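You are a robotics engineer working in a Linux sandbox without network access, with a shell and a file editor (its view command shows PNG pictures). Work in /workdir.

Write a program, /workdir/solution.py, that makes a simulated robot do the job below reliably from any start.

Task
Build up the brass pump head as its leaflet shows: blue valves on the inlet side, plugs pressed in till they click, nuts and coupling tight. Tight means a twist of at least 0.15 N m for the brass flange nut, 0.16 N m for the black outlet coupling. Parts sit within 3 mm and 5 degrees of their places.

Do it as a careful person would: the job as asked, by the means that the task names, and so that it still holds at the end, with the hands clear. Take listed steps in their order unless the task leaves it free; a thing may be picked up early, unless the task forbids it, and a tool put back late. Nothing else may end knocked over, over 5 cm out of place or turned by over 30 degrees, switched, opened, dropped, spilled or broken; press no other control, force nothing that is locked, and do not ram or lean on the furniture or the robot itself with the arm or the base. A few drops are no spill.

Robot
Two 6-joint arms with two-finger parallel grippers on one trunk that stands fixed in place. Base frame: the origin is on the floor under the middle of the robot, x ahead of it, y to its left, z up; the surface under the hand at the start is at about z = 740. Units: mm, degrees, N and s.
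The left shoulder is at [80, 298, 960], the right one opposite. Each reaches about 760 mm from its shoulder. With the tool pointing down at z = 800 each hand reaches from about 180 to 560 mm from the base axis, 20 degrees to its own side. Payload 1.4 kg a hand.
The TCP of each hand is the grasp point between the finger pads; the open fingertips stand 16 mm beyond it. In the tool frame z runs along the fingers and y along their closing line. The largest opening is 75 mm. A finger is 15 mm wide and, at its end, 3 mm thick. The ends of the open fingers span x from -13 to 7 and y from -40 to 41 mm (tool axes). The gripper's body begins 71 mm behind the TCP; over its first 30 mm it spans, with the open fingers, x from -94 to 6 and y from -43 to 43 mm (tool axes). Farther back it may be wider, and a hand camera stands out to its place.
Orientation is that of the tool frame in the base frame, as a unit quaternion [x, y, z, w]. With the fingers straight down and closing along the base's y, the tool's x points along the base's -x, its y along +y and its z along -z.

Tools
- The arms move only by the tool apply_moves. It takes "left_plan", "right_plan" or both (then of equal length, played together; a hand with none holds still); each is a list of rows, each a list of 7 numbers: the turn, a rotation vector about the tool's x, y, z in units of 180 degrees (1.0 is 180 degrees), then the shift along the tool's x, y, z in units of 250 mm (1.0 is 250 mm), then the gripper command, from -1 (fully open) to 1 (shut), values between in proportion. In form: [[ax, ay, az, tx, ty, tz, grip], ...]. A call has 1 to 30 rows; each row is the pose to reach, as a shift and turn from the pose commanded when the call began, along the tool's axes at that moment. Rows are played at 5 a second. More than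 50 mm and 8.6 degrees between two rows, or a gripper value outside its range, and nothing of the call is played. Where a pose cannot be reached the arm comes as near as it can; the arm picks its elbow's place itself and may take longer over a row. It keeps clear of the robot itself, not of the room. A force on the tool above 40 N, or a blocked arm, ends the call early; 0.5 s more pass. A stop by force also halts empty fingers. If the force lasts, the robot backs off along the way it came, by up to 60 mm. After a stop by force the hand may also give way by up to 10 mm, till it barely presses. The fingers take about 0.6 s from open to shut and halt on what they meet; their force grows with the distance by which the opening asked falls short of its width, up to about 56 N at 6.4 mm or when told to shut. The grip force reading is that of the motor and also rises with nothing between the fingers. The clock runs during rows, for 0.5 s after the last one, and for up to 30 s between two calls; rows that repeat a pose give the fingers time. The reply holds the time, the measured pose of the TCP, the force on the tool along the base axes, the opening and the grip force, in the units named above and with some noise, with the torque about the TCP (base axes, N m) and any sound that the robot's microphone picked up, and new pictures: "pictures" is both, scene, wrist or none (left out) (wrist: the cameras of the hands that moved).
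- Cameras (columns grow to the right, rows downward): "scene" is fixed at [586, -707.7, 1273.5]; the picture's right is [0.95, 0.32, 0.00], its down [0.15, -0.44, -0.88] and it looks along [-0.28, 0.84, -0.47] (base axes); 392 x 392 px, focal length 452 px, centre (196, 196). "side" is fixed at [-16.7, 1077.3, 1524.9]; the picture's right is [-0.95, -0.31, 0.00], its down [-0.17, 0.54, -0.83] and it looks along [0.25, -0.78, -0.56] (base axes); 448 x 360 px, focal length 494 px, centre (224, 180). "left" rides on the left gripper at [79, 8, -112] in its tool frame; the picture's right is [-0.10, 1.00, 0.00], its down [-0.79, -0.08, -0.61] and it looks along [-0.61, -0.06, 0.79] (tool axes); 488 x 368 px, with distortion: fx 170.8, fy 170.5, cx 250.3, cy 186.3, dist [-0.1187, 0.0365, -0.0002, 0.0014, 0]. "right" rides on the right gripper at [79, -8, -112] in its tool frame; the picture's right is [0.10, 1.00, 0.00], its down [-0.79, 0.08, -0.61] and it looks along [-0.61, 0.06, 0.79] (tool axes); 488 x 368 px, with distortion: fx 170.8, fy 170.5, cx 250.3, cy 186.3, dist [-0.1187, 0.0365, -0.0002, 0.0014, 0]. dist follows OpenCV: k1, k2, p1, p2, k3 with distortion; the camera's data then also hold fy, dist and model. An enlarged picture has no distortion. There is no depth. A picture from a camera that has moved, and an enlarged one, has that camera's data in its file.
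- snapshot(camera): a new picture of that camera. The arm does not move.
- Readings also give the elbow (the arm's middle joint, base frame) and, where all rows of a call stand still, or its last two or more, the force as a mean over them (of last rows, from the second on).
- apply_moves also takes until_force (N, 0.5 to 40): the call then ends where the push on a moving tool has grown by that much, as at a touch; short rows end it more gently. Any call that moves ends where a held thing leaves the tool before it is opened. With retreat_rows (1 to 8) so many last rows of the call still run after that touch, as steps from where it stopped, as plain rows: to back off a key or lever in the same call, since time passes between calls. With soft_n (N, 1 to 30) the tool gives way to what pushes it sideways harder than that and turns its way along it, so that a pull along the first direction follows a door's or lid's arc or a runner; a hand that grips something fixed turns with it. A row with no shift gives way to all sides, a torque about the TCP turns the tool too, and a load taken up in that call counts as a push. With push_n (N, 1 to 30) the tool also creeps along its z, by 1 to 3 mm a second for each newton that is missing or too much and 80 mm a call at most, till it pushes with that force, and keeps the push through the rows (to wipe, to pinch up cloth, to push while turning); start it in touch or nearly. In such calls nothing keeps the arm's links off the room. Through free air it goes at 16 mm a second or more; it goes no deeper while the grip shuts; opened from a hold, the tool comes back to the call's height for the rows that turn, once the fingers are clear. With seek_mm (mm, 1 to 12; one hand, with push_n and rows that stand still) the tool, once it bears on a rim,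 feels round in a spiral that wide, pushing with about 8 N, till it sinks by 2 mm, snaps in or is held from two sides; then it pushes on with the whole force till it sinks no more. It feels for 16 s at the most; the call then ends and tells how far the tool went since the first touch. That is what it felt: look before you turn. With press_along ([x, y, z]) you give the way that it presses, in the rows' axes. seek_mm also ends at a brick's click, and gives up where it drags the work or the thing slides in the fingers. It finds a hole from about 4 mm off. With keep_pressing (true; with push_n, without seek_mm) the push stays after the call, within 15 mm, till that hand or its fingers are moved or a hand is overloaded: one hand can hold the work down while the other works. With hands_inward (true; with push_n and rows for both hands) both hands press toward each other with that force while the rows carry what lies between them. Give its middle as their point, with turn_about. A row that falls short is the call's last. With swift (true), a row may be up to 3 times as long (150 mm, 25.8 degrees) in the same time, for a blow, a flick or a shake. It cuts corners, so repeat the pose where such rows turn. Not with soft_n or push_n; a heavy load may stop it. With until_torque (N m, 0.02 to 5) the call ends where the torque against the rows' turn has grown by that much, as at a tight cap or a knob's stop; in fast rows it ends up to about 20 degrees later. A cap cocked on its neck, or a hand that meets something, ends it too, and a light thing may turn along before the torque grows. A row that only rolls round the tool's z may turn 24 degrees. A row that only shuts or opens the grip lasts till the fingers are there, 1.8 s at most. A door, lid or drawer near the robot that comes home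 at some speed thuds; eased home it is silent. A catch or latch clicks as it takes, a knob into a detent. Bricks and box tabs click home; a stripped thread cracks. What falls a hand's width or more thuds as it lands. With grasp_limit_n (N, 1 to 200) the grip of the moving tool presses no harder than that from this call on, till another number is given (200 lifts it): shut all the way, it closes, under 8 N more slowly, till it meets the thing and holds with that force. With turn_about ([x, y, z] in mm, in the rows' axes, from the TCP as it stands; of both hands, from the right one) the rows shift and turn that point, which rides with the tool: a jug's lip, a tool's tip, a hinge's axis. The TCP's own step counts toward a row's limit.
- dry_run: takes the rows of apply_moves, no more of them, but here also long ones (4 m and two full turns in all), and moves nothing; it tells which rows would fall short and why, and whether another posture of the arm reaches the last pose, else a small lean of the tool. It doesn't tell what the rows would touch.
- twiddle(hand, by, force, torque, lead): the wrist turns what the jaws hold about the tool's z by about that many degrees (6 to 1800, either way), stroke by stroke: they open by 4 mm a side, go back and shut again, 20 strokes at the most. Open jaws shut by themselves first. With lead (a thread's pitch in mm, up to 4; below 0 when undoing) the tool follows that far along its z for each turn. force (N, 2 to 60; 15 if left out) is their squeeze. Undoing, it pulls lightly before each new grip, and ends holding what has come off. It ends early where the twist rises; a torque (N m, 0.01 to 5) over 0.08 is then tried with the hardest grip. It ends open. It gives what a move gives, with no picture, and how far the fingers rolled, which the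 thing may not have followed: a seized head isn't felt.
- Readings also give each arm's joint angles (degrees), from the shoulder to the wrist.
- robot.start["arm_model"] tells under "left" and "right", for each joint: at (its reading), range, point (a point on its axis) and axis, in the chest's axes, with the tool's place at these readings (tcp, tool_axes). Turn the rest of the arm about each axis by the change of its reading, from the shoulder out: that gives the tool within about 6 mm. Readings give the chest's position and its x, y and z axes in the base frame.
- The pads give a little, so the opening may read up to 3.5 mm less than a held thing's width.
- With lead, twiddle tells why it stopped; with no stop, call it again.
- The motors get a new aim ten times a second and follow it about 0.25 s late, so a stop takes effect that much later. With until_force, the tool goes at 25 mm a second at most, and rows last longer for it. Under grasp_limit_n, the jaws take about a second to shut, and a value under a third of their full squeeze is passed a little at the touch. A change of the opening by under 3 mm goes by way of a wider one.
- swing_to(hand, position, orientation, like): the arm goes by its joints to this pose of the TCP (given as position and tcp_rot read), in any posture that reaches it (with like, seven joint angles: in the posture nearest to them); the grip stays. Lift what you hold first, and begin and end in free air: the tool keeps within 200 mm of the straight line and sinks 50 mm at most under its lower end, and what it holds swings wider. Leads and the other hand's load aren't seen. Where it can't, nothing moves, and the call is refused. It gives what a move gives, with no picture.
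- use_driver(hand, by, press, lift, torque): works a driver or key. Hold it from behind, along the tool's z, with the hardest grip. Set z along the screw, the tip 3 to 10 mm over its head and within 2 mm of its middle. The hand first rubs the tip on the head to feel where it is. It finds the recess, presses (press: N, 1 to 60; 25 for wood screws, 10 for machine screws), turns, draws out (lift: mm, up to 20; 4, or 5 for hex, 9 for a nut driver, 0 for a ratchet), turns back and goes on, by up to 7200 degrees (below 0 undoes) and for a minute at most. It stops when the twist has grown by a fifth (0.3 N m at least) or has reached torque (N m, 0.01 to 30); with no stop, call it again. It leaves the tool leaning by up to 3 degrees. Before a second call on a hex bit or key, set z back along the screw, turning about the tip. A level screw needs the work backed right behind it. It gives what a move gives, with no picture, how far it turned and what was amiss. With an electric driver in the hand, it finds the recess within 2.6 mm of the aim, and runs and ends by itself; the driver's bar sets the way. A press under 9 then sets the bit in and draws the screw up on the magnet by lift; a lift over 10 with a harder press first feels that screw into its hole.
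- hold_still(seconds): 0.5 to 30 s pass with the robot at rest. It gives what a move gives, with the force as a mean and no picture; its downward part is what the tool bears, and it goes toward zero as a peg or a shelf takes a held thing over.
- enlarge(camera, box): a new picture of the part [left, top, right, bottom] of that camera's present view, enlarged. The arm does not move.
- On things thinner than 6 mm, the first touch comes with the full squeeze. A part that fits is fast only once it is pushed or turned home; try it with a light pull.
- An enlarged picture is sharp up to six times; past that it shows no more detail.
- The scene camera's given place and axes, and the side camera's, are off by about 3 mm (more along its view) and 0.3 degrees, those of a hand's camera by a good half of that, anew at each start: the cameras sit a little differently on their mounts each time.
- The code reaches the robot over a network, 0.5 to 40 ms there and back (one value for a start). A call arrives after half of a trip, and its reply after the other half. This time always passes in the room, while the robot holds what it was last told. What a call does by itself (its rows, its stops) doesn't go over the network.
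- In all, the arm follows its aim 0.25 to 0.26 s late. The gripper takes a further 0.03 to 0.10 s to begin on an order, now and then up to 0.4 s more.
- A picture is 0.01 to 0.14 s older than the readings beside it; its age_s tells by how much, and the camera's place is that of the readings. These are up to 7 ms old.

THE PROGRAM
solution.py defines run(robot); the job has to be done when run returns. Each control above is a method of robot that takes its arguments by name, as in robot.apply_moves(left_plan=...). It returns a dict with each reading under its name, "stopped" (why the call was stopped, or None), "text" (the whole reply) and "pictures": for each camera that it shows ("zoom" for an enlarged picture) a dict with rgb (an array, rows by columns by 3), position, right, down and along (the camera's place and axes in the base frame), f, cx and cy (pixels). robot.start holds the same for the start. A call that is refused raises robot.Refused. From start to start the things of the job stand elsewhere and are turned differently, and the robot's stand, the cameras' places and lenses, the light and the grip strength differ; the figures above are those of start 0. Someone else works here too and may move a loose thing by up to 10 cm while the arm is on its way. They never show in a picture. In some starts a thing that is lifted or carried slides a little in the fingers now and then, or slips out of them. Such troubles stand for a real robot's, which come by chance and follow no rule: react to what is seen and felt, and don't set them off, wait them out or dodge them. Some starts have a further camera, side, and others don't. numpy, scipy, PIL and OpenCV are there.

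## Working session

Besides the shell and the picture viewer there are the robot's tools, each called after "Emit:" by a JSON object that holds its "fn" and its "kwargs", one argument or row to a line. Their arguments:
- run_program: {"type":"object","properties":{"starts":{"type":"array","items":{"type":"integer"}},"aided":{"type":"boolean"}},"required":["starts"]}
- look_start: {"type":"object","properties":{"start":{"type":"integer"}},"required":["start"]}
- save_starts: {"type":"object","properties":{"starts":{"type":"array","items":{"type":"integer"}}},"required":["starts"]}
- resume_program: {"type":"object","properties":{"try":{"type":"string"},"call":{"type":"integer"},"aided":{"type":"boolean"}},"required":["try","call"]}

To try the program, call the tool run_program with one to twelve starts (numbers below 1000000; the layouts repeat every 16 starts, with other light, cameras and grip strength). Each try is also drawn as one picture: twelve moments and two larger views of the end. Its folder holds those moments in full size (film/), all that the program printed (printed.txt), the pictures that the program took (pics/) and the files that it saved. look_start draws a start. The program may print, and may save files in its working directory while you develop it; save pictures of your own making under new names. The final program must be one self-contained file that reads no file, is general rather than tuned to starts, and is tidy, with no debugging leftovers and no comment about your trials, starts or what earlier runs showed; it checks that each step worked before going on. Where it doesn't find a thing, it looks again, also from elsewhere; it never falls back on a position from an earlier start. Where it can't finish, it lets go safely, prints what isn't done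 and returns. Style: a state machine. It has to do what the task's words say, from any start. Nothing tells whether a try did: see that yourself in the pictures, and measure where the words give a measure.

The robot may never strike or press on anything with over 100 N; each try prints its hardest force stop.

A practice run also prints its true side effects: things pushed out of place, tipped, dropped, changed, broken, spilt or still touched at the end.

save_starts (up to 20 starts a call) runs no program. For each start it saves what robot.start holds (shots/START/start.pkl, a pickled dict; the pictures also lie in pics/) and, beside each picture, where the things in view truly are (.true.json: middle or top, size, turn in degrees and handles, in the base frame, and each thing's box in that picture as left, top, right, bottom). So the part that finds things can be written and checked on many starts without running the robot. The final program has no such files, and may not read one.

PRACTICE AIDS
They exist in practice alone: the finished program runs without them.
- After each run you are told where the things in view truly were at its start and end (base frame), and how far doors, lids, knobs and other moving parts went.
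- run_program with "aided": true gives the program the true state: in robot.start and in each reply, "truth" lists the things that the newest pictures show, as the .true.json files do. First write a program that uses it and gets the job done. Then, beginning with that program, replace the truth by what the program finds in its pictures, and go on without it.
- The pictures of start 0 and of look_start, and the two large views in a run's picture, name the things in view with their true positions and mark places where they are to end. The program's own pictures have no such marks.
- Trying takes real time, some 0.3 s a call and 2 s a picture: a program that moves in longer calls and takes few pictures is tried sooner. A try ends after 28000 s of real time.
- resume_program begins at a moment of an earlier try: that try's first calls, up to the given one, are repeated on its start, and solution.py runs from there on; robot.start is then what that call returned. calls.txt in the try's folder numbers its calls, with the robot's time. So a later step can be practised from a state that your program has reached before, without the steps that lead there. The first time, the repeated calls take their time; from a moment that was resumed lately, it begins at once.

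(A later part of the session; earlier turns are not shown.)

```bash
cd /workdir && wc -l src/*.py && cat src/z_main.py
```

```text
  116 src/a_geometry.py
  196 src/b_shapes.py
  245 src/c_vision.py
  295 src/d_arm.py
   42 src/e_room.py
  112 src/f_parts.py
  168 src/g_bench.py
  267 src/h_plan.py
   87 src/i_skills.py
  514 src/z_main.py
 2042 total
# ----------------------------------------------------------------------------------------------
# The job as a state machine: each state's method does its work and names the next state
# ----------------------------------------------------------------------------------------------

PECKS = np.r_[np.zeros((2, 3)), 1.6 * ring(4), 2.8 * ring(6, 0.3)]    # where a part is tried round its hole
WRIST_FRICTION = 0.34    # N m that are added to a twist, to be sure of it
SNUG = 0.6               # mm over its cover at which a nut waits for the other one, lest the cover tilt
MOST_TRIES = 10          # for one part


class State(Enum):
    FIND_HEAD = auto()
    SURVEY = auto()
    SEARCH = auto()
    CHOOSE = auto()
    APPROACH = auto()
    DRAG = auto()
    GRASP = auto()
    SET_DOWN = auto()
    CARRY = auto()
    ALIGN = auto()
    INSERT = auto()
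    RELEASE = auto()
    CHECK = auto()
    PUSH = auto()
    ENGAGE = auto()
    SCREW = auto()
    REGRIP = auto()
    TIGHTEN = auto()
    RECOVER = auto()
    FINISH = auto()


@dataclass
class Step:
    """One place on the head, and how the work on it has gone so far."""
    kind: Kind
    place: tuple
    pose: Pose = None    # of the part, once it has been offered to its place
    left_at: Pose = None    # of the tool, when it let go
    clicked: bool = False
    tight: bool = False
    tries: int = 0
    mishaps: int = 0
    surveys: int = 0
    pushes: int = 0
    strokes: int = 0
    turns: float = 0.0


class Job:
    def __init__(self, robot):
        self.robot = robot
        self.arms = [Arm(robot, "left"), Arm(robot, "right")]
        self.steps = [Step(kind, place) for kind in KINDS for place in kind.places]
        self.done = []
        self.bench = self.plan = self.held = self.last_seen = None
        self.approaches = self.pecks = 0

    @property
    def step(self):
        return self.steps[0]

    @property
    def kind(self):
        return self.step.kind

    @property
    def seat(self):
        return self.bench.seat(self.kind, self.step.place)

    @property
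    def rim(self):
        return self.seat.shifted((self.kind.rim - self.kind.seat) * Z)

    @property
    def span(self):
        """From the middle of the part to the holes by which it goes on."""
        return STUD_Y * (self.kind is COVERS)

    @property
    def height(self):
        """Of the held part's base over the mat, at its higher end."""
        return (self.arm.tool @ self.held @ np.outer([-self.span, self.span], Y))[:, 2].max() - MAT_Z

    @property
    def proud(self):
        """How far the part on its place stands over its seat."""
        return self.step.pose.p[2] - self.seat.p[2]

    @property
    def gripping(self):
        return self.arm.opening == 0 and self.kind.width - 4.5 < self.arm.width < self.kind.widest + 2

    def use(self, arm):
        if arm is not self.arm:
            travel(self.bench, self.arm, self.arm.rest)
            arm.anchor()
        self.arm = arm

    def open_to(self, opening):
        if abs(self.arm.width - opening) > 3:
            self.arm.grip(opening)

    def go_to(self, tool):
        load = NO_LOAD if self.held is None else self.kind.load(self.held)
        travel(self.bench, self.arm, self.arm.calibration.joints(tool), load)

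    def rise(self, height):
        self.arm.glide(self.arm.tool.shifted(height * Z))

    def shut(self, limit=200):
        self.arm.grip(0, limit)
        if not self.gripping:
            raise Mishap(f"the fingers didn't close on the {self.kind.name}")

    def let_go(self):
        self.arm.grip(min(self.arm.width + 11, OPEN))
        self.held = None
        self.rise(35)

    def best_lookout(self, point):
        return min(self.arms, key=lambda arm: lookout(self.bench, arm, point)[0])

    def look_down(self, arm, point):
        self.use(arm)
        arm.opening = OPEN
        travel(self.bench, arm, lookout(self.bench, arm, point)[1])
        self.bench.sight(arm, arm.look(self.bench.head @ HEAD.corners))
        self.bench.scan(arm, point, 190)

    def seating_cost(self, arm, held):
        if abs(held.up[1]) > 0.37:
            return math.inf
        return best_seating(self.bench, arm, self.kind, held, self.step.place)[1]

    def plans(self, parts):
        """Ways to go on with one of these parts: to seat it, to set it down better, or to draw it out."""
        bench, spurned = self.bench, self.bench.failed_grips
        for part in (part for part in parts if part.upright):
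            yield plan_pick(bench, self.arms, part, self.seating_cost, spurned)
        for part in parts:
            yield plan_pick(bench, self.arms, part, lambda arm, held: best_set_down(bench, arm, self.kind, held)[1], spurned)
        for part in parts * (self.kind is COVERS):
            yield plan_drag(bench, self.arms, part)

    def watch_part(self, also=np.zeros((0, 3))):
        """Looks how the part sits in the fingers; gives the rest of a picture that also shows these points."""
        arm, shape = self.arm, self.kind.shape
        view = arm.look(np.r_[also, arm.tool @ self.held @ (shape.corners + 14 * unit(shape.corners - shape.middle))])
        prior = arm.mount.inv @ self.held
        fit = fit_edges(view, shape, prior, prior, spread_about(self.held, PAD, 0.6, [0.5, 0.7, 0.5]))
        note("  held", fit.support, twdeg(prior.twist_to(fit.pose)).round(1))
        best = fit.support + 0.06
        for held, doubt in slides(self.kind, self.held) if fit.support < 0.7 else ():
            slid = fit_shape(view, shape, arm.mount.inv @ held, doubt)
            score = slid.support - 0.01 * max(surprise(held, doubt, arm.mount @ slid.pose) - 4, 0)
            note("    slid", slid.support, twdeg(prior.twist_to(slid.pose)).round(1), score)
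            if score > best:
                fit, best = slid, score
        if fit.support > 0.4:
            self.held = arm.mount @ fit.pose
        view.hide(arm.mount.inv @ self.held @ shape.corners, 1.5)
        return view

    def watch_work(self):
        """Looks at the held part and at the head behind it, and tells whether the head was made out."""
        return self.bench.sight(self.arm, self.watch_part(ball(self.rim.p, 60)))

    def see_in_place(self):
        """Looks for the part on its place and notes how it stands; tells whether it is there."""
        kind, step = self.kind, self.step
        if unit(self.arm.tool @ self.arm.mount.p - self.seat.p)[2] > 0.965:    # heights don't show from straight above
            return False
        view = self.arm.look(np.r_[ball(self.seat @ kind.shape.middle, 55), self.seat @ (1.1 * kind.shape.corners)])
        if view is None:
            return False
        view.screens = [(kind.shape, self.seat)]
        if not self.bench.sight(self.arm, view):
            return False
        view.screens = [(self.bench.built, self.bench.head)]
        guesses = [view.pose.inv @ Pose(self.seat.p + rise * Z) @ spin(Z, self.seat.yaw if kind is COVERS else step.pose.yaw)
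                   for rise in np.arange(0, kind.rim - kind.seat + 1, 2)]
        fit = max((fit_edges(view, kind.shape, guess, guess, spread([0.3, 0.3, 2], [0.3, 0.3, 15 if kind is NUTS else 0.3]))
                   for guess in guesses), key=lambda fit: fit.support)
        note("  seated", fit.support, fit.count, (self.seat.inv @ view.pose @ fit.pose).p)
        higher = (view.pose @ fit.pose).p[2] - step.pose.p[2]
        if fit.support > 0.45 and (abs(higher) > 2 or step.tight or not kind.pitch):    # else counted turns are more exact
            step.pose = step.pose.shifted((higher - 0.4 * kind.pitch) * Z)
        return fit.support > 0.45

    def see_from(self, tool):
        self.go_to(tool)
        return self.see_in_place()

    def find_head(self):
        """Finds the pump head in any camera, if need be after turning the arms, and parks them."""
        for azimuth in (1, 0.3, -0.3, 1):
            cameras = sorted(self.robot.start["pictures"], key=lambda name: name in ("left", "right"))
            head = next(filter(None, (find_head(self.robot, camera) for camera in cameras)), None)
            for arm in self.arms:
                arm.follow([arm.rest * [1 if head else azimuth, 1, 1, 1, 1, 1]])
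                arm.anchor()
            if head:
                self.bench = Bench(head)
                return State.SURVEY
        print("The pump head wasn't found.")
        return State.FINISH

    def survey(self):
        """Looks over the whole mat, each time from other points."""
        points = np.array([(x, side * y, 0) for side in (-1, 1) for x, y in ((-140, 90), (130, 90), (130, 265), (-140, 265))])
        points = self.bench.head @ (points + 50 * bool(self.step.surveys) * ring(1, 2.4 * self.step.surveys))
        self.step.surveys += 1
        for arm, point in sorted(((self.best_lookout(point), point) for point in points), key=lambda pair: pair[0] is not self.arm):
            self.look_down(arm, point)
        return State.CHOOSE

    def search(self):
        """Looks round where the part was last."""
        point = np.r_[self.last_seen[:2], MAT_Z]
        self.look_down(self.arm if math.isfinite(lookout(self.bench, self.arm, point)[0]) else self.best_lookout(point), point)
        return State.CHOOSE

    def choose(self):
        """Picks the part for the next place."""
        self.bench.build_up((step.kind, step.place) for step in self.done + self.steps[1:] if step.pose is not None)
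        if self.steps and self.step.pose is not None:
            return State.ENGAGE
        if not self.steps or self.step.tries >= MOST_TRIES:
            return State.FINISH
        self.step.tries += 1
        self.approaches = self.pecks = 0
        parts = sorted((part for part in self.bench.parts if part.kind is self.kind), key=lambda part: -part.score)
        parts = sorted(parts[:sum(step.kind is self.kind and step.pose is None for step in self.steps)], key=lambda p: norm(p.middle - self.seat.p))
        self.plan = next(filter(None, self.plans(parts)), None)
        if self.plan:
            return State.APPROACH
        print(f"No {self.kind.name} can be taken." if parts else f"No loose {self.kind.name} was seen.")
        return State.SURVEY if self.step.surveys < 3 else State.FINISH

    def approach(self):
        """Goes over the part, looks at it again and plans anew."""
        plan, part, bench = self.plan, self.plan.part, self.bench
        self.last_seen = part.middle
        if self.kind is COVERS:
            self.look_down(plan.arm, part.middle)
        else:
            self.use(plan.arm)
            self.open_to(plan.opening)
            for out in (0, 25, 50, 75):
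                hover = plan.hover.shifted(out * (X + 0.5 * Z))
                eye = hover @ self.arm.mount.p
                if np.isinf(STAND.cast(eye, unit(part.pose @ part.kind.shape.corners - 10 * X - eye))[0]).all():
                    break
            self.go_to(hover)
            bench.scan(self.arm, part.middle, 100)
        bench.parts = [other for other in bench.parts if other is not part]
        alike = [kind for kind in KINDS if kind.stuffs == self.kind.stuffs]
        part = bench.inspect(self.arm, part.middle, part.heading, alike, expected=True)
        self.plan = next(filter(None, self.plans([part] if part and part.kind is self.kind else [])), None)
        if not self.plan:
            raise Mishap(f"the {self.kind.name} doesn't lie as it did")
        self.approaches += 1
        changed = self.plan.arm is not self.arm or norm(plan.tool.twist_to(self.plan.tool)[3:]) > 35 * DEG
        if changed and self.approaches < 3:
            return State.APPROACH
        return State.GRASP if self.plan.track is None else State.DRAG

    def drag(self):
        """Leads a cover out into the open, with the corner of the shut fingers in its hole."""
        self.use(self.plan.arm)
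        arm, plan = self.arm, self.plan
        self.open_to(0)
        self.go_to(plan.hover)
        arm.glide(plan.tool.shifted(6 * Z), 0.15, rest=1)
        trim(arm, Pose(HEEL), Pose(plan.tool @ HEEL), 0, 1.5)
        sink(arm, HEEL, 14)
        note("  hooked", arm.tool @ HEEL - plan.tool @ HEEL)
        peek(self.robot, plan.tool @ HEEL, 60)
        self.bench.parts.remove(plan.part)
        track = np.linspace(plan.track[:-1], plan.track[1:], 2, endpoint=False, axis=1).reshape(-1, 3)
        arm.play(bearing_along(arm, arm.tool.shifted(track - 2 * Z), HEEL, 6))
        note("  dragged", arm.tool @ HEEL - plan.tool @ HEEL, plan.track[-1], np.degrees(arm.lead), arm.force)
        peek(self.robot, self.last_seen + plan.track[-1] / 2, 160)
        arm.glide(arm.tool.shifted(HOVER * way_off(arm.tool)))
        self.last_seen = plan.part.middle + 0.7 * plan.track[-1]
        return State.SEARCH

    def grasp(self):
        """Takes the part and lifts it."""
        self.use(self.plan.arm)
        arm, plan = self.arm, self.plan
        self.open_to(plan.opening)
        self.bench.failed_grips.append(plan.tool)
        off = arm.tool.twist_to(plan.hover)
        if norm(off[:3]) > 5 or norm(off[3:]) > 5 * DEG:
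            self.go_to(plan.hover)
        arm.glide(plan.tool, 0.15, rest=1)
        note("  down", arm.tool.p - plan.tool.p)
        self.bench.parts.remove(plan.part)
        self.shut()
        note("  width", arm.width)
        self.bench.failed_grips.pop()
        held = arm.tool.inv @ plan.part.pose
        self.held = held.shifted(-Y * (held @ self.kind.shape.middle)[1])
        arm.weight = self.kind.weight
        arm.glide(plan.hover)
        self.watch_part()
        return State.CARRY if plan.part.upright else State.SET_DOWN

    def set_down(self):
        """Puts the part on a free spot of the mat, to take it anew."""
        arm = self.arm
        tool, cost = best_set_down(self.bench, arm, self.kind, self.held)
        if not math.isfinite(cost):
            raise Mishap(f"there is no room to put the {self.kind.name} down")
        note("  spot", tool.p, cost, "lean", 180 - tool.tilt / DEG, "tilt", (tool @ self.held).tilt / DEG)
        self.go_to(tool.shifted(HOVER * Z))
        arm.glide(tool.shifted(4 * Z), 0.15)
        sink(arm, PAD.p, arm.tool.p[2] - tool.p[2] + 4)
        note("  set", arm.tool.p - tool.p)
        self.last_seen = arm.tool @ self.held @ self.kind.shape.middle
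        self.let_go()
        return State.SEARCH

    def carry(self):
        """Brings the part over its place."""
        if not math.isfinite(self.seating_cost(self.arm, self.held)):
            return State.SET_DOWN
        tool = best_seating(self.bench, self.arm, self.kind, self.held, self.step.place)[0]
        self.go_to(tool.shifted((self.kind.rim - self.kind.seat + 30) * Z))
        self.watch_work()
        self.arm.heard = ""
        return State.ALIGN

    def align(self):
        """Lowers the part, upright, to just over the rim, and looks closely."""
        yaw = (self.arm.tool @ self.held).yaw
        self.step.pose = Pose(self.rim.p) @ spin(Z, yaw - wrap(yaw - self.seat.yaw, math.pi) * bool(self.span))
        self.arm.glide(self.step.pose.shifted((6 + self.span / 30) * Z) @ self.held.inv, 0.15, rest=1)
        if not self.watch_work():
            raise Mishap(f"the head doesn't show behind the {self.kind.name}")
        return State.INSERT

    def insert(self):
        """Lets the part sink lightly, and presses a plug home; if it doesn't go in, it is lifted for another try."""
        arm, kind = self.arm, self.kind
        if trim(arm, self.held, self.rim.shifted(PECKS[self.pecks]), self.span, 0.8):
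            sink(arm, self.held.p, self.height - kind.rim + 11)
        note("  peck", self.pecks, (arm.tool @ self.held).p - self.rim.p, np.degrees((arm.tool @ self.held).up[:2]),
             self.span * wrap((arm.tool @ self.held).yaw - self.rim.yaw, math.pi), self.height - kind.rim)
        centred = norm(((arm.tool @ self.held).p - self.rim.p)[:2]) < 6
        if centred and kind.entered + 3 < self.height < kind.rim - 3.3:
            arm.glide(arm.tool.shifted((kind.entered - 3 - self.height) * Z), 0.1, rest=1)
            note("  in", self.height - kind.entered)
        if centred and self.height < min(kind.entered + 4, kind.rim - 3.3):
            self.step.pose = self.step.pose.shifted((kind.entered - kind.rim) * Z)
            self.step.clicked = kind is PLUGS and press(arm, self.held.p, 19)
            if self.step.clicked or kind is not PLUGS:
                return State.RELEASE
        self.pecks += 1
        if self.pecks == len(PECKS):
            raise Mishap(f"the {kind.name} doesn't go in")
        self.rise(kind.rim + 16 - self.height)
        return State.ALIGN

    def release(self):
        """Lets go of the part in its place; a cover is nudged till it has sunk."""
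        arm = self.arm
        if self.kind is COVERS:
            arm.grip(self.kind.width + 6)
            self.held, self.step.left_at = None, arm.tool
            sway = np.outer([13, -13, 13, 0], arm.tool.R[:, 1] * (X + Y))
            arm.follow(arm.calibration.joints(arm.tool.shifted(sway)), 0.15)
        self.let_go()
        return State.CHECK

    def check(self):
        """Looks whether the part is where it belongs."""
        kind, step = self.kind, self.step
        if not (self.see_in_place() or any(map(self.see_from, vantages(self.bench, self.arm, kind, step.place)))):
            step.pose, self.last_seen = None, self.seat.p
            raise Mishap(f"the {kind.name} isn't in its place")
        if kind.twist and (self.proud > 1.2 or not step.tight):
            return State.ENGAGE
        if self.proud > 1.8 or (kind is PLUGS and not step.clicked and not step.pushes):
            return State.PUSH
        self.done.append(self.steps.pop(0))
        return State.CHOOSE

    def push(self):
        """Presses on a part that stands proud, with the shut fingers."""
        arm = self.arm
        self.step.pushes += 1
        if self.step.pushes > 6:
            return State.FINISH
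        if self.step.left_at is not None and self.step.pushes % 3:
            self.open_to(self.kind.width + 13)
            self.go_to(self.step.left_at.shifted(30 * Z))
            arm.glide(self.step.left_at, 0.15, rest=1)
            return State.RELEASE
        arm.grip(0)
        arm.heard = ""
        arm.glide(arm.tool.shifted(self.step.pose.p + (self.kind.shape.height + 5) * Z - arm.tool @ (TIP * Z)), 0.15)
        sink(arm, TIP * Z, 8 + self.proud)
        self.step.clicked |= press(arm, TIP * Z, 25 if self.kind is PLUGS else 7)
        self.rise(35)
        arm.grip(OPEN / 2)
        return State.CHECK

    def engage(self):
        """Puts the open fingers round the part that is to be screwed on."""
        self.plan = plan_strokes(self.bench, self.arms, self.kind, self.step.place)
        if not self.plan:
            raise Mishap(f"there is no room to turn the {self.kind.name}")
        note("  strokes", self.plan.arm.side, np.degrees([self.plan.lean, self.plan.first, self.plan.last]), self.plan.cost)
        self.use(self.plan.arm)
        self.open_to(self.kind.widest + 16)
        heading = self.plan.start(self.step.pose)
        self.go_to(self.plan.tool(self.step.pose, heading).shifted(30 * Z))
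        self.see_in_place()
        self.arm.glide(self.plan.tool(self.step.pose, heading), 0.15, rest=1)
        return State.SCREW

    def screw(self):
        """Makes one stroke, with a grip that slips before the thread is harmed."""
        arm, step, strokes = self.arm, self.step, self.plan
        step.strokes += 1
        if step.strokes > 100 or step.turns > 16:
            return State.FINISH
        self.shut(30)
        start = strokes.heading(arm.tool)
        note("  start", (arm.tool.p - strokes.tool(step.pose, start).p).round(1), arm.width)
        waits = any(other.kind is NUTS and other.place[0] == step.place[0] and other.pose is None for other in self.steps)
        to_go = 2 * math.pi * (self.proud - SNUG * waits) / self.kind.pitch
        resisted = to_go < 10 * DEG or stroke(arm, step.pose.p, min(start - strokes.last, to_go), self.kind.pitch)
        end = strokes.heading(arm.tool)
        note("  stroke", step.strokes, resisted, (start - end) / DEG, (arm.tool.p - strokes.tool(step.pose, end).p).round(1), arm.width, arm.torque)
        turns = (start - end) / (2 * math.pi)
        step.turns += turns
        step.pose = Pose(self.seat.p + max(self.proud - turns * self.kind.pitch, 0) * Z) @ spin(Z, end)
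        arrived = start - end > to_go - 10 * DEG
        if waits and arrived:
            self.let_go()
            self.steps.insert(1, self.steps.pop(0))
            return State.CHOOSE
        return State.TIGHTEN if resisted or arrived else State.REGRIP

    def regrip(self):
        """Opens and swings back for the next stroke, with a look at the part's height now and then."""
        arm, step, strokes = self.arm, self.step, self.plan
        arm.grip(self.kind.widest + 16)
        headings = np.linspace(strokes.heading(arm.tool), strokes.start(step.pose), 20)
        arm.follow(arm.calibration.joints(strokes.tool(step.pose, headings)), 0.95)
        if step.strokes % 5 == 0:
            self.see_in_place()
        return State.SCREW

    def tighten(self):
        """Draws the part tight; if it turns freely after all, the strokes go on."""
        self.shut()
        self.step.tight = wrench(self.arm, self.step.pose.p, self.kind.twist + WRIST_FRICTION)
        self.arm.play([self.arm.q + BALANCE])
        if not self.step.tight:
            return State.REGRIP
        self.let_go()
        return State.CHECK

    def recover(self):
        """Gets the hand clear after a mishap, and finds out how things stand."""
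        if not self.steps or self.bench is None or self.step.mishaps >= MOST_TRIES:
            return State.FINISH
        self.step.mishaps += 1
        if self.held is not None and self.gripping:
            self.step.pose = None
            self.rise(30)
            return State.SET_DOWN
        if self.held is not None:
            self.held, self.last_seen = None, self.arm.tool.p
        if self.arm.opening == 0 and self.arm.width > 3:
            self.let_go()
        else:
            self.rise(30)
        if self.step.pose is not None:
            self.arm.grip(OPEN / 2)
            return State.CHECK
        return State.SURVEY if self.last_seen is None else State.SEARCH

    def finish(self):
        """Lets go of whatever is held where it rests, parks the arm and reports."""
        for kind in KINDS:
            missing = sum(step.kind is kind for step in self.steps)
            if missing:
                print(f"Not done: {missing} x {kind.name}")
        if not self.steps:
            print("The pump head is built up.")
        if self.held is not None:
            sink(self.arm, PAD.p, self.height)
        if self.bench is not None:
            self.let_go()
            travel(self.bench, self.arm, self.arm.rest)
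        return None


def run(robot):
    job, state = Job(robot), State.FIND_HEAD
    while state is not None:
        try:
            state = getattr(job, state.name.lower())()
        except (Mishap, robot.Refused) as trouble:
            print(f"{state.name}: {trouble}")
            state = None if state is State.FINISH else State.RECOVER
```

```bash
cd /workdir && cat src/i_skills.py && cat exp/x8.py && cat src/h_plan.py
```

```text
# ----------------------------------------------------------------------------------------------
# Fine work with soft, sticky joints
# ----------------------------------------------------------------------------------------------


def landing_error(arm, held, goal, span):
    """By how much a held part would miss its goal if the shoulder alone lowered it.

    Gives the miss in x, in y and by its heading at the distance span, and how it changes with each joint.
    """
    part = arm.tool @ held
    jacobian = arm.chain.jacobian(arm.q, held.p)
    sinking = np.eye(3) - np.outer(jacobian[:3, SHOULDER], Z) / jacobian[2, SHOULDER]
    return (np.r_[(sinking @ (part.p - goal.p))[:2], span * wrap(part.yaw - goal.yaw, math.pi)],
            np.r_[(sinking @ jacobian[:3])[:2], span * jacobian[5:]])


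def trim(arm, held, goal, span, tolerance):
    """Steers a held part over its goal with the wrist; tells whether it got near.

    A joint that has come to rest jumps when it is nudged, so each one backs off and comes up anew.
    """
    joints = np.array([PITCH, SIDE, ROLL] if span else [PITCH, SIDE])
    lead = np.where(abs(arm.lead) > 0.45 * arm.friction, arm.lead, 0.8 * arm.friction)
    for turns_left in range(5, -1, -1):
        miss, change = landing_error(arm, held, goal, span)
        note("  trim", miss, np.degrees(arm.lead))
        if norm(miss) < tolerance or not turns_left or abs(lead[joints]).max() > 3 * DEG:
            break
        step = np.zeros(6)
        step[joints] = -np.linalg.lstsq(change[:, joints], miss, rcond=None)[0]
        moved = abs(step) * norm(change, axis=0) > 0.5 * tolerance
        aim = np.where(moved, arm.balanced(arm.q + step) + lead, arm.eased)
        back = moved * (2 * lead + np.sign(lead) * (abs(step) + 1.0 * DEG))
        arm.play(aim - np.outer([1, 1, 0.3, 0.15, 0, 0], back))
        lead = np.where(moved, arm.lead, lead)
    return norm(miss) < 3


def sink(arm, point, depth):
    """Lowers a point of the tool by the shoulder alone, while friction holds the other joints."""
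    start = arm.eased
    start[SHOULDER] = (arm.balanced(arm.q) + arm.friction)[SHOULDER]
    end = start.copy()
    end[SHOULDER] -= depth / arm.chain.jacobian(arm.q, point)[2, SHOULDER]
    arm.play(start + np.outer([0, 0.3, 0.6, 0.85, 1, 1], end - start))


def press(arm, point, most):
    """Presses down ever harder with a point of the tool, up to a force; tells whether something clicked."""
    for force in range(4, most + 1, 3):
        if not arm.clicked:
            arm.play(np.linspace(arm.aim, arm.bearing_down(arm.q, point, force), 4)[1:])
            note("  press", force, (arm.tool @ point)[2] - MAT_Z, arm.heard)
    arm.play(np.linspace(arm.aim, arm.eased, 4)[1:])
    return arm.clicked


def bearing_along(arm, tools, point, force):
    """The aims that take the tool through a stack of poses while a point of it presses down."""
    path = arm.calibration.joints(tools)
    ways = np.clip(np.gradient(path, axis=0) / (0.15 * DEG), -1, 1) * (np.arange(6) != SHOULDER)
    return arm.bearing_down(path, point, force) + arm.chain.friction(path) * ways


def turned_about(tool, pivot, angle):
    """The tool turned clockwise about the upright through pivot."""
    return Pose(pivot) @ spin(Z, -angle) @ Pose(-pivot) @ tool


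def stroke(arm, pivot, angle, pitch):
    """Screws on what the fingers hold by an angle, bearing down lightly; tells whether it resisted."""
    angles = np.linspace(0, angle, max(math.ceil(angle / (7.5 * DEG)), 1) + 1)
    tools = turned_about(arm.tool, pivot, angles).shifted(np.outer(-angles * pitch / (2 * math.pi), Z))
    aims = bearing_along(arm, tools, arm.tool.inv @ pivot, 1.5)
    return any(arm.play(part, until_torque=0.2) or arm.torque[2] > 0.27
               for part in np.array_split(aims, math.ceil(len(aims) / 14)))


def wrench(arm, pivot, torque):
    """Twists ever harder on what the fingers hold; tells whether it came to bear this torque."""
    for lead in np.r_[3, 3.5, 4, 4.5, 4.5, 5, 5, 5.5, 5.5, 6] * DEG:
        arm.play([arm.calibration.joints(turned_about(arm.tool, pivot, lead)) + BALANCE] * 3)
        note("  wrench", lead / DEG, arm.width, arm.torque, np.degrees(arm.aim - arm.q), arm.q[ROLL] / DEG, arm.heard)
        if not 0.2 < arm.torque[2] < torque:
            break
    return arm.torque[2] >= torque
CAP=1250
def _init(j,robot,_old=Job.__init__):
    _old(j,robot); j.round=0
    j.steps=[s for s in j.steps if s.place[0]<0]
Job.__init__=_init
def _tighten(j):
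    arm=j.arm; j.shut(); S=j.plan; arm.heard=''; goal=[.5,.75][j.round]; lead=2.5; j.step.tight=False; h0=S.heading(arm.tool)
    while S.heading(arm.tool)>S.last:
        lead=min(lead+.5,6+2*j.round)
        arm.play([arm.calibration.joints(turned_about(arm.tool,j.step.pose.p,lead*DEG))+BALANCE]*2)
        note('  TW',j.step.place[1],j.step.turns*360+(h0-S.heading(arm.tool))/DEG,lead,arm.width,arm.torque[2],arm.heard); arm.heard=''
        if arm.torque[2]>goal or arm.width>19.5 and lead>4: j.step.tight=True; break
        if j.proud>.1 and arm.torque[2]<.2 or STATE['t']>CAP: break
    j.step.turns+=(h0-S.heading(arm.tool))/2/math.pi; j.step.pose=Pose(j.step.pose.p)@spin(Z,S.heading(arm.tool))
    arm.play([arm.q+BALANCE]); peek(j.robot,j.bench.head@(0,0,70),100)
    if not j.step.tight: return State.REGRIP
    j.let_go(); return State.CHECK
Job.tighten=_tighten
def _choose(j,_old=Job.choose):
    if not j.steps and not j.round:
        j.round=1; j.steps=j.done[-2:]; j.done=j.done[:-2]
    return _old(j)
Job.choose=_choose
# ----------------------------------------------------------------------------------------------
# Planning: poses of the tool are tried by the hundred, and rated for reach and room
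# ----------------------------------------------------------------------------------------------

PAD = Pose((0, 0, TIP - 5))    # the point between the fingertips that is put on a part
HOVER = 45.0
LEANS = np.array([-36, -24, -12, 0, 10, 20, 30, 40, 50]) * DEG
HEEL = np.array([-7, 0, TIP])    # the back corner of the fingertips
ARCHES = [size * DEG * np.array(arch) for size in (0, 3, 6, 10, 15, 20, 27, 35)
          for arch in ((0, -1, 0, 1, 0, 0), (0, -0.6, -0.8, 1.1, 0, 0), (0, 0.2, -1.5, 0.8, 0, 0))][2:]


def tool_turn(heading, lean, side=0.0):
    """The fingers point down, but for a lean towards the heading and one across it."""
    return spin(Z, heading) @ spin(X, side + 0 * lean) @ spin(Y, math.pi - lean)


def dip(lean):
    """How far the fingertips reach below the pad's point."""
    return 7 * abs(np.sin(lean)) + 5 * np.cos(lean)


def upright_grip(kind, heading, lean):
    """The tool's pose on an upright part, counted from the middle of its base."""
    return Pose(np.multiply.outer(kind.tip + dip(lean), Z)) @ tool_turn(heading, lean) @ PAD.inv


def grips(part):
    """Poses in which the tool can take a part, with a cost for each."""
    kind = part.kind
    if kind is COVERS:
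        heading, lean, side, along = combinations(part.heading + np.array([-90, 90]) * DEG, LEANS[1:-1],
                                                  np.array([0, -7, 7, -14, 14, -20, 20]) * DEG, (0, -22, 22))
        turned, pads = tool_turn(heading, lean, side), part.pose @ (kind.shape.middle + np.outer(along, Y))
        closing = turned.R[:, :, 1]
        askew = np.arcsin(abs(closing @ part.pose.up))
        sunk = np.minimum(pads[:, 2] - MAT_Z - 0.8 - dip(lean) - 25 * abs(np.sin(side)), 5)
        bite = dip(lean) + 4 + sunk - 15 * np.sin(askew)
        cost = 3 * lean ** 2 + 8 * askew + abs(along) / 15 + np.maximum(7 - bite, 0)
        tools = Pose(pads - sunk[:, None] * (Z - closing * closing[:, 2:])) @ turned @ PAD.inv
        return tools, np.where((bite > 2.5) & (askew < 24 * DEG), cost, np.inf)
    sides = 2 if part.lying else kind.sides
    heading, lean = combinations(part.heading * (sides != ROUND) + np.arange(sides) * 2 * math.pi / sides, LEANS)
    if part.lying:
        point = part.pose @ (Z * min(kind.tip + 7, kind.shape.height - 4))
        height = np.maximum(point[2], MAT_Z + 2 + dip(lean))
    else:
        point = part.middle
        height = point[2] - kind.shape.middle[2] + dip(lean) + (kind.tip if part.upright else max(3, kind.shape.height - 17))
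    return Pose(point * (X + Y) + np.outer(height, Z)) @ tool_turn(heading, lean) @ PAD.inv, abs(lean)


def slides(kind, held):
    """Where a part may have got to between the fingers: guesses, each with its covariance."""
    if kind is not COVERS:
        return [(held, spread_about(held, PAD, [3, 0.6, 3], [0.7, 6, 0.7]))]
    pivot = Pose(held @ kind.shape.middle, held.R)
    guesses = [pivot @ spin(axis, angle * DEG) @ pivot.inv @ held for axis, angle in ((X, 0), (X, -12), (X, 12), (Y, -24), (Y, 24))]
    return [(guess, spread_about(guess, pivot, [0.8, 4, 4], [4, 4, 1.2])) for guess in guesses]


def way_off(tools):
    """How fingers leave what is between them: along their pads, upwards, and outwards near the stand."""
    way = Z + np.multiply.outer(np.clip((STAND_FRONT + 50 - tools.p[..., 0]) / 55, 0, 1), X)
    return way - tools.R[..., 1] * (way * tools.R[..., 1]).sum(-1, keepdims=True)


def posture_cost(q):
    """Grows towards the ends of the joints' ranges, and above all as the arm comes straight."""
    cost = (2 * np.exp(-slack(q).clip(0) / (6 * DEG)) + 3 * np.exp((35 * DEG - q[..., ELBOW]) / (12 * DEG))
            + q[..., SIDE] ** 2)
    return np.where((slack(q) > 2.5 * DEG) & (q[..., ELBOW] > 33 * DEG), cost, np.inf)


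def rate(bench, arm, tools, opening, rises, but=None, way=Z):
    """The cost of each pose in a stack, also when it is raised along way; inf where it can't be had."""
    q = np.array([arm.calibration.joints(tools.shifted(rise * way)) for rise in rises])
    cost = posture_cost(q).max(0)
    for level in q:
        k = np.flatnonzero(np.isfinite(cost))
        if len(k):
            centres, radii = arm_balls(arm, level[k], opening)
            known, clutter, mat = bench.gaps(centres, radii, but)
            clutter += 12 * (but is not None and but.kind is COVERS)    # its rack may be touched
            nearest = np.minimum(np.minimum(known, clutter).clip(-5), np.where(radii > 4, mat, FAR).clip(0))
            cost[k] += (np.sqrt(radii) * np.exp(-nearest / (2 + radii / 8))).sum(1) / 3
            cost[k[(np.minimum(known, mat) < 0.3 + radii / 8).any(1) | ~allowed(arm, level[k], opening)]] = np.inf
    return cost


def best_landing(bench, arm, kind, tools, rise, extra=0.0):
    """Of these poses for letting go of a part, the best and its cost."""
    cost = rate(bench, arm, tools, kind.width + 10, (0, rise / 2, rise)) + extra
    cost += 0.2 * abs(arm.calibration.joints(tools)[:, ROLL]) + 0.5 * (math.pi - tools.tilt)
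    return tools[cost.argmin()], cost.min()


def best_seating(bench, arm, kind, held, place):
    """The tool's best pose with a held part at its seat, and the cost."""
    sides = 2 if kind is COVERS else ROUND
    tools = bench.seat(kind, place) @ spin(Z, np.arange(sides) * 2 * math.pi / sides) @ held.inv
    deepest = kind.seat if kind is PLUGS else kind.entered
    tool, cost = best_landing(bench, arm, kind, tools.shifted((deepest - kind.seat) * Z), kind.rim - deepest + 35)
    return tool.shifted((kind.seat - deepest) * Z), cost


def best_set_down(bench, arm, kind, held):
    """The tool's best pose for standing a held part on the mat, or else for laying it there, and the cost."""
    spots = bench.free_spots(kind.widest / 2 + 28)
    if not len(spots):
        return None, math.inf
    handy = abs(norm((spots - arm.chain.foot)[:, :2], axis=1) - 360) + 0.4 * norm(spots - bench.head.p, axis=1)
    spot, heading, tilt, off = combinations(np.argsort(handy)[:40 if kind is COVERS else 12:2], np.arange(0, 360, 30) * DEG,
                                            np.array([0] if kind is COVERS else [0, -90, 90]) * DEG,
                                            [0] if kind is COVERS else np.linspace(-0.44, 0.44, 5))
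    turned = tool_turn(heading, math.atan2(-held.up[0], -held.up[2]) + tilt + off * kind.toppling)
    fingertips = np.concatenate(gripper_pieces(kind.width)[:2]) + 2 * Z
    lowest = (turned @ np.r_[held @ kind.shape.corners, fingertips])[..., 2].min(1)
    tools = turned.shifted(spots[spot] - (turned @ held @ kind.shape.middle) * (X + Y) - np.outer(lowest, Z))
    top_outwards = ((turned @ held).up * unit(spots[spot] - arm.chain.foot)).sum(1)
    roomy = bench.room(tools @ kind.load(held)[:, :3]).min(1) > kind.widest / 2 + 10
    return best_landing(bench, arm, kind, tools, HOVER,
                        np.where(roomy, 7 * abs(off) + (tilt != 0) * (40 + 3 * top_outwards), np.inf))


@dataclass
class Plan:
    arm: Arm
    part: Part
    tool: Pose
    opening: float
    cost: float
    track: np.ndarray = None    # where a dragged part is led, counted from where it is met

    @property
    def hover(self):
        return self.tool.shifted(HOVER * way_off(self.tool))


def plan_pick(bench, arms, part, onward, spurned):
    """The best way to take a part, or None.

    onward(arm, held) is the cost of what follows; poses like the spurned ones are avoided.
    """
    opening, plans = max(part.kind.width, part.kind.widest - 4) + 13, []
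    tools, own_cost = grips(part)
    for tool in spurned:
        own_cost = own_cost + 5 * (norm(tools.twist_to(tool) * np.repeat([1, 1 / DEG], 3), axis=1) < 18)
    for arm in arms:
        cost = own_cost + rate(bench, arm, tools, opening, (0, 15, HOVER), part, way_off(tools))
        cost += 0.5 * np.sqrt(abs(arm.calibration.joints(tools.shifted(HOVER * Z)) - arm.q).max(1))
        tried = set()
        for k in np.argsort(cost)[:np.isfinite(cost).sum()]:
            held = tools[k].inv @ part.pose
            hold = tuple(np.round(held.up, 1))
            if hold not in tried and len(tried) < 50 and all(cost[k] + 2 < plan.cost for plan in plans):
                tried.add(hold)
                plans.append(Plan(arm, part, tools[k], opening, cost[k] + onward(arm, held)))
    return cheapest(plans)


def cheapest(plans):
    return min((plan for plan in plans if math.isfinite(plan.cost)), key=lambda plan: plan.cost, default=None)


def trail(track, axis):
    """Points along a cover, for each point of a track along which it is dragged by one hole."""
    tail, points = track[0] - 112 * axis, []
    for hole in track:
        axis = unit(hole - tail)
        tail = hole - 112 * axis
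        points.append(hole - np.outer(np.linspace(0, 2 * STUD_Y, 9), axis))
    return np.array(points)


def plan_drag(bench, arms, part):
    """How a fingertip in one of its holes can drag a cover to where it can be taken; or None."""
    share, plans = np.linspace(0, 1, 13), []
    for end, ahead, aside in zip(*combinations((-1, 1), (70, 120, 170), (-75, -40, 0, 40, 75))):
        axis, hole = unit(end * part.pose.R[:, 1] * (X + Y)), part.pose @ (0, end * STUD_Y, 8)
        track = np.outer(share, ahead * axis) + np.outer(share ** 3, aside * np.cross(Z, axis))
        swept = trail(hole + track, axis)
        tight = (bench.room(swept, part) - 16).clip(-20, 0)
        before, after = np.maximum(STAND_FRONT + 58 - swept[[0, -1], 4, 0], 0)
        cost = ahead / 100 - tight.mean() * 4 - tight[-1].sum() / 3 + after / 3 + 20 * (after > before)
        for arm, heading in zip(*combinations(arms, np.array([-90, -30, 0, 30, 90]) * DEG)) if cost < 45 else ():
            tool = Pose(hole) @ tool_turn(heading, -22 * DEG) @ Pose(-HEEL)
            reach = rate(bench, arm, tool.shifted(track), 0, (0, HOVER), part, way_off(tool)).max()
            plans.append(Plan(arm, part, tool, 0, cost + reach / 2 + heading ** 2, track))
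    return cheapest(plans)


@dataclass
class Strokes:
    """How a part is screwed on: with this lean, from the first heading clockwise to the last."""
    arm: Arm
    kind: Kind
    lean: float
    first: float
    last: float
    cost: float

    def heading(self, tool):
        middle = (self.first + self.last) / 2
        return middle + wrap(math.atan2(-tool.R[0, 1], tool.R[1, 1]) - middle)

    def start(self, part):
        """The heading near the first at which the pads meet the part's flats."""
        return self.first + 8 * DEG - (self.first + 8 * DEG - part.yaw) % (2 * math.pi / self.kind.sides)

    def tool(self, part, heading):
        return upright_grip(self.kind, heading, self.lean).shifted(part.p + 0.5 * Z)


def plan_strokes(bench, arms, kind, place):
    """The best strokes on a part at its place, or None."""
    base, plans = bench.seat(kind, place).p, []
    for arm in arms:
        headings = math.atan2(*(base - arm.chain.foot)[1::-1]) + np.arange(130, -131, -5) * DEG
        for lean in LEANS[LEANS >= 0]:
            tools = upright_grip(kind, headings, lean).shifted(base)
            cost = rate(bench, arm, tools, kind.widest + 9, (0, kind.entered - kind.seat, 30))
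            for length in (6, 12, 18, 24, 36) if kind.sides == ROUND else (12, 24, 36):
                spans = np.lib.stride_tricks.sliding_window_view(cost, length + 1).mean(1)
                k = spans.argmin()
                plans.append(Strokes(arm, kind, lean, headings[k], headings[k + length],
                                     spans[k] + 2 * lean + 40 / length + 0.3 * arm.resting))
    return cheapest(plans)


def vantages(bench, arm, kind, place):
    """Poses of the tool from which its camera looks aslant at a place, the handiest first."""
    heading, lean = combinations(np.arange(0, 360, 45) * DEG, np.array([0, 20, 40]) * DEG)
    tools = upright_grip(kind, heading + lean, lean).shifted(bench.seat(kind, place).p + (kind.rim - kind.seat + 32) * Z)
    cost = rate(bench, arm, tools, arm.width, (0,)) + 2 * abs(arm.calibration.joints(tools) - arm.q).max(1)
    return [tools[k] for k in np.argsort(cost)[:3] if math.isfinite(cost[k])]


def lookout(bench, arm, point):
    """The cost and the posture of looking down on a point of the mat from well above all things."""
    heading, lean, out = combinations(np.arange(-90, 91, 15) * DEG, np.arange(-10, 51, 10) * DEG, (0, 40, 80))
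    outward = math.atan2(*(point - arm.chain.foot)[1::-1])
    tools = (Pose(point + np.outer(out, X)) @ tool_turn(outward + heading, lean)
             @ Pose(np.outer(-215 / np.cos(lean), Z) - 20 * X))
    behind = point - 35 * X
    cost = (rate(bench, arm, tools, OPEN, (0,)) / 4 + abs(lean) + 0.2 * abs(heading) + out / 100
            + 2 * np.isfinite(STAND.cast(behind, unit(tools @ arm.mount.p - behind))[0]))
    return cost.min() + norm(point - arm.chain.foot) / 2000, arm.calibration.joints(tools[cost.argmin()])


def travel(bench, arm, goal, load=NO_LOAD):
    """Goes to a posture over the lowest arch that keeps clear."""
    share = np.linspace(0, 1, 41)[:, None]
    direct = arm.q + (goal - arm.q) * share ** 2 * (3 - 2 * share)
    best, least = None, -6.0
    for arch in ARCHES:
        path = np.clip(direct + arch * np.sin(math.pi * share).clip(0) ** 0.7, LOWEST + 2 * DEG, HIGHEST - 2 * DEG)
        gaps = np.min(bench.gaps(*arm_balls(arm, path, max(arm.width, arm.opening), load)), 0)
        spare = (gaps - np.minimum(np.minimum(gaps[0] + 80 * share, gaps[-1] + 80 - 80 * share) - 4, 16)).min()
        spare -= 4 * (not allowed(arm, path[3:-3], max(arm.width, arm.opening)).all())
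        if spare > least:
            best, least = path, spare
        if spare >= 0:
            break
    if best is None:
        raise Mishap(f"the {arm.side} arm finds no clear way")
    arm.follow(best, rest=1)
```

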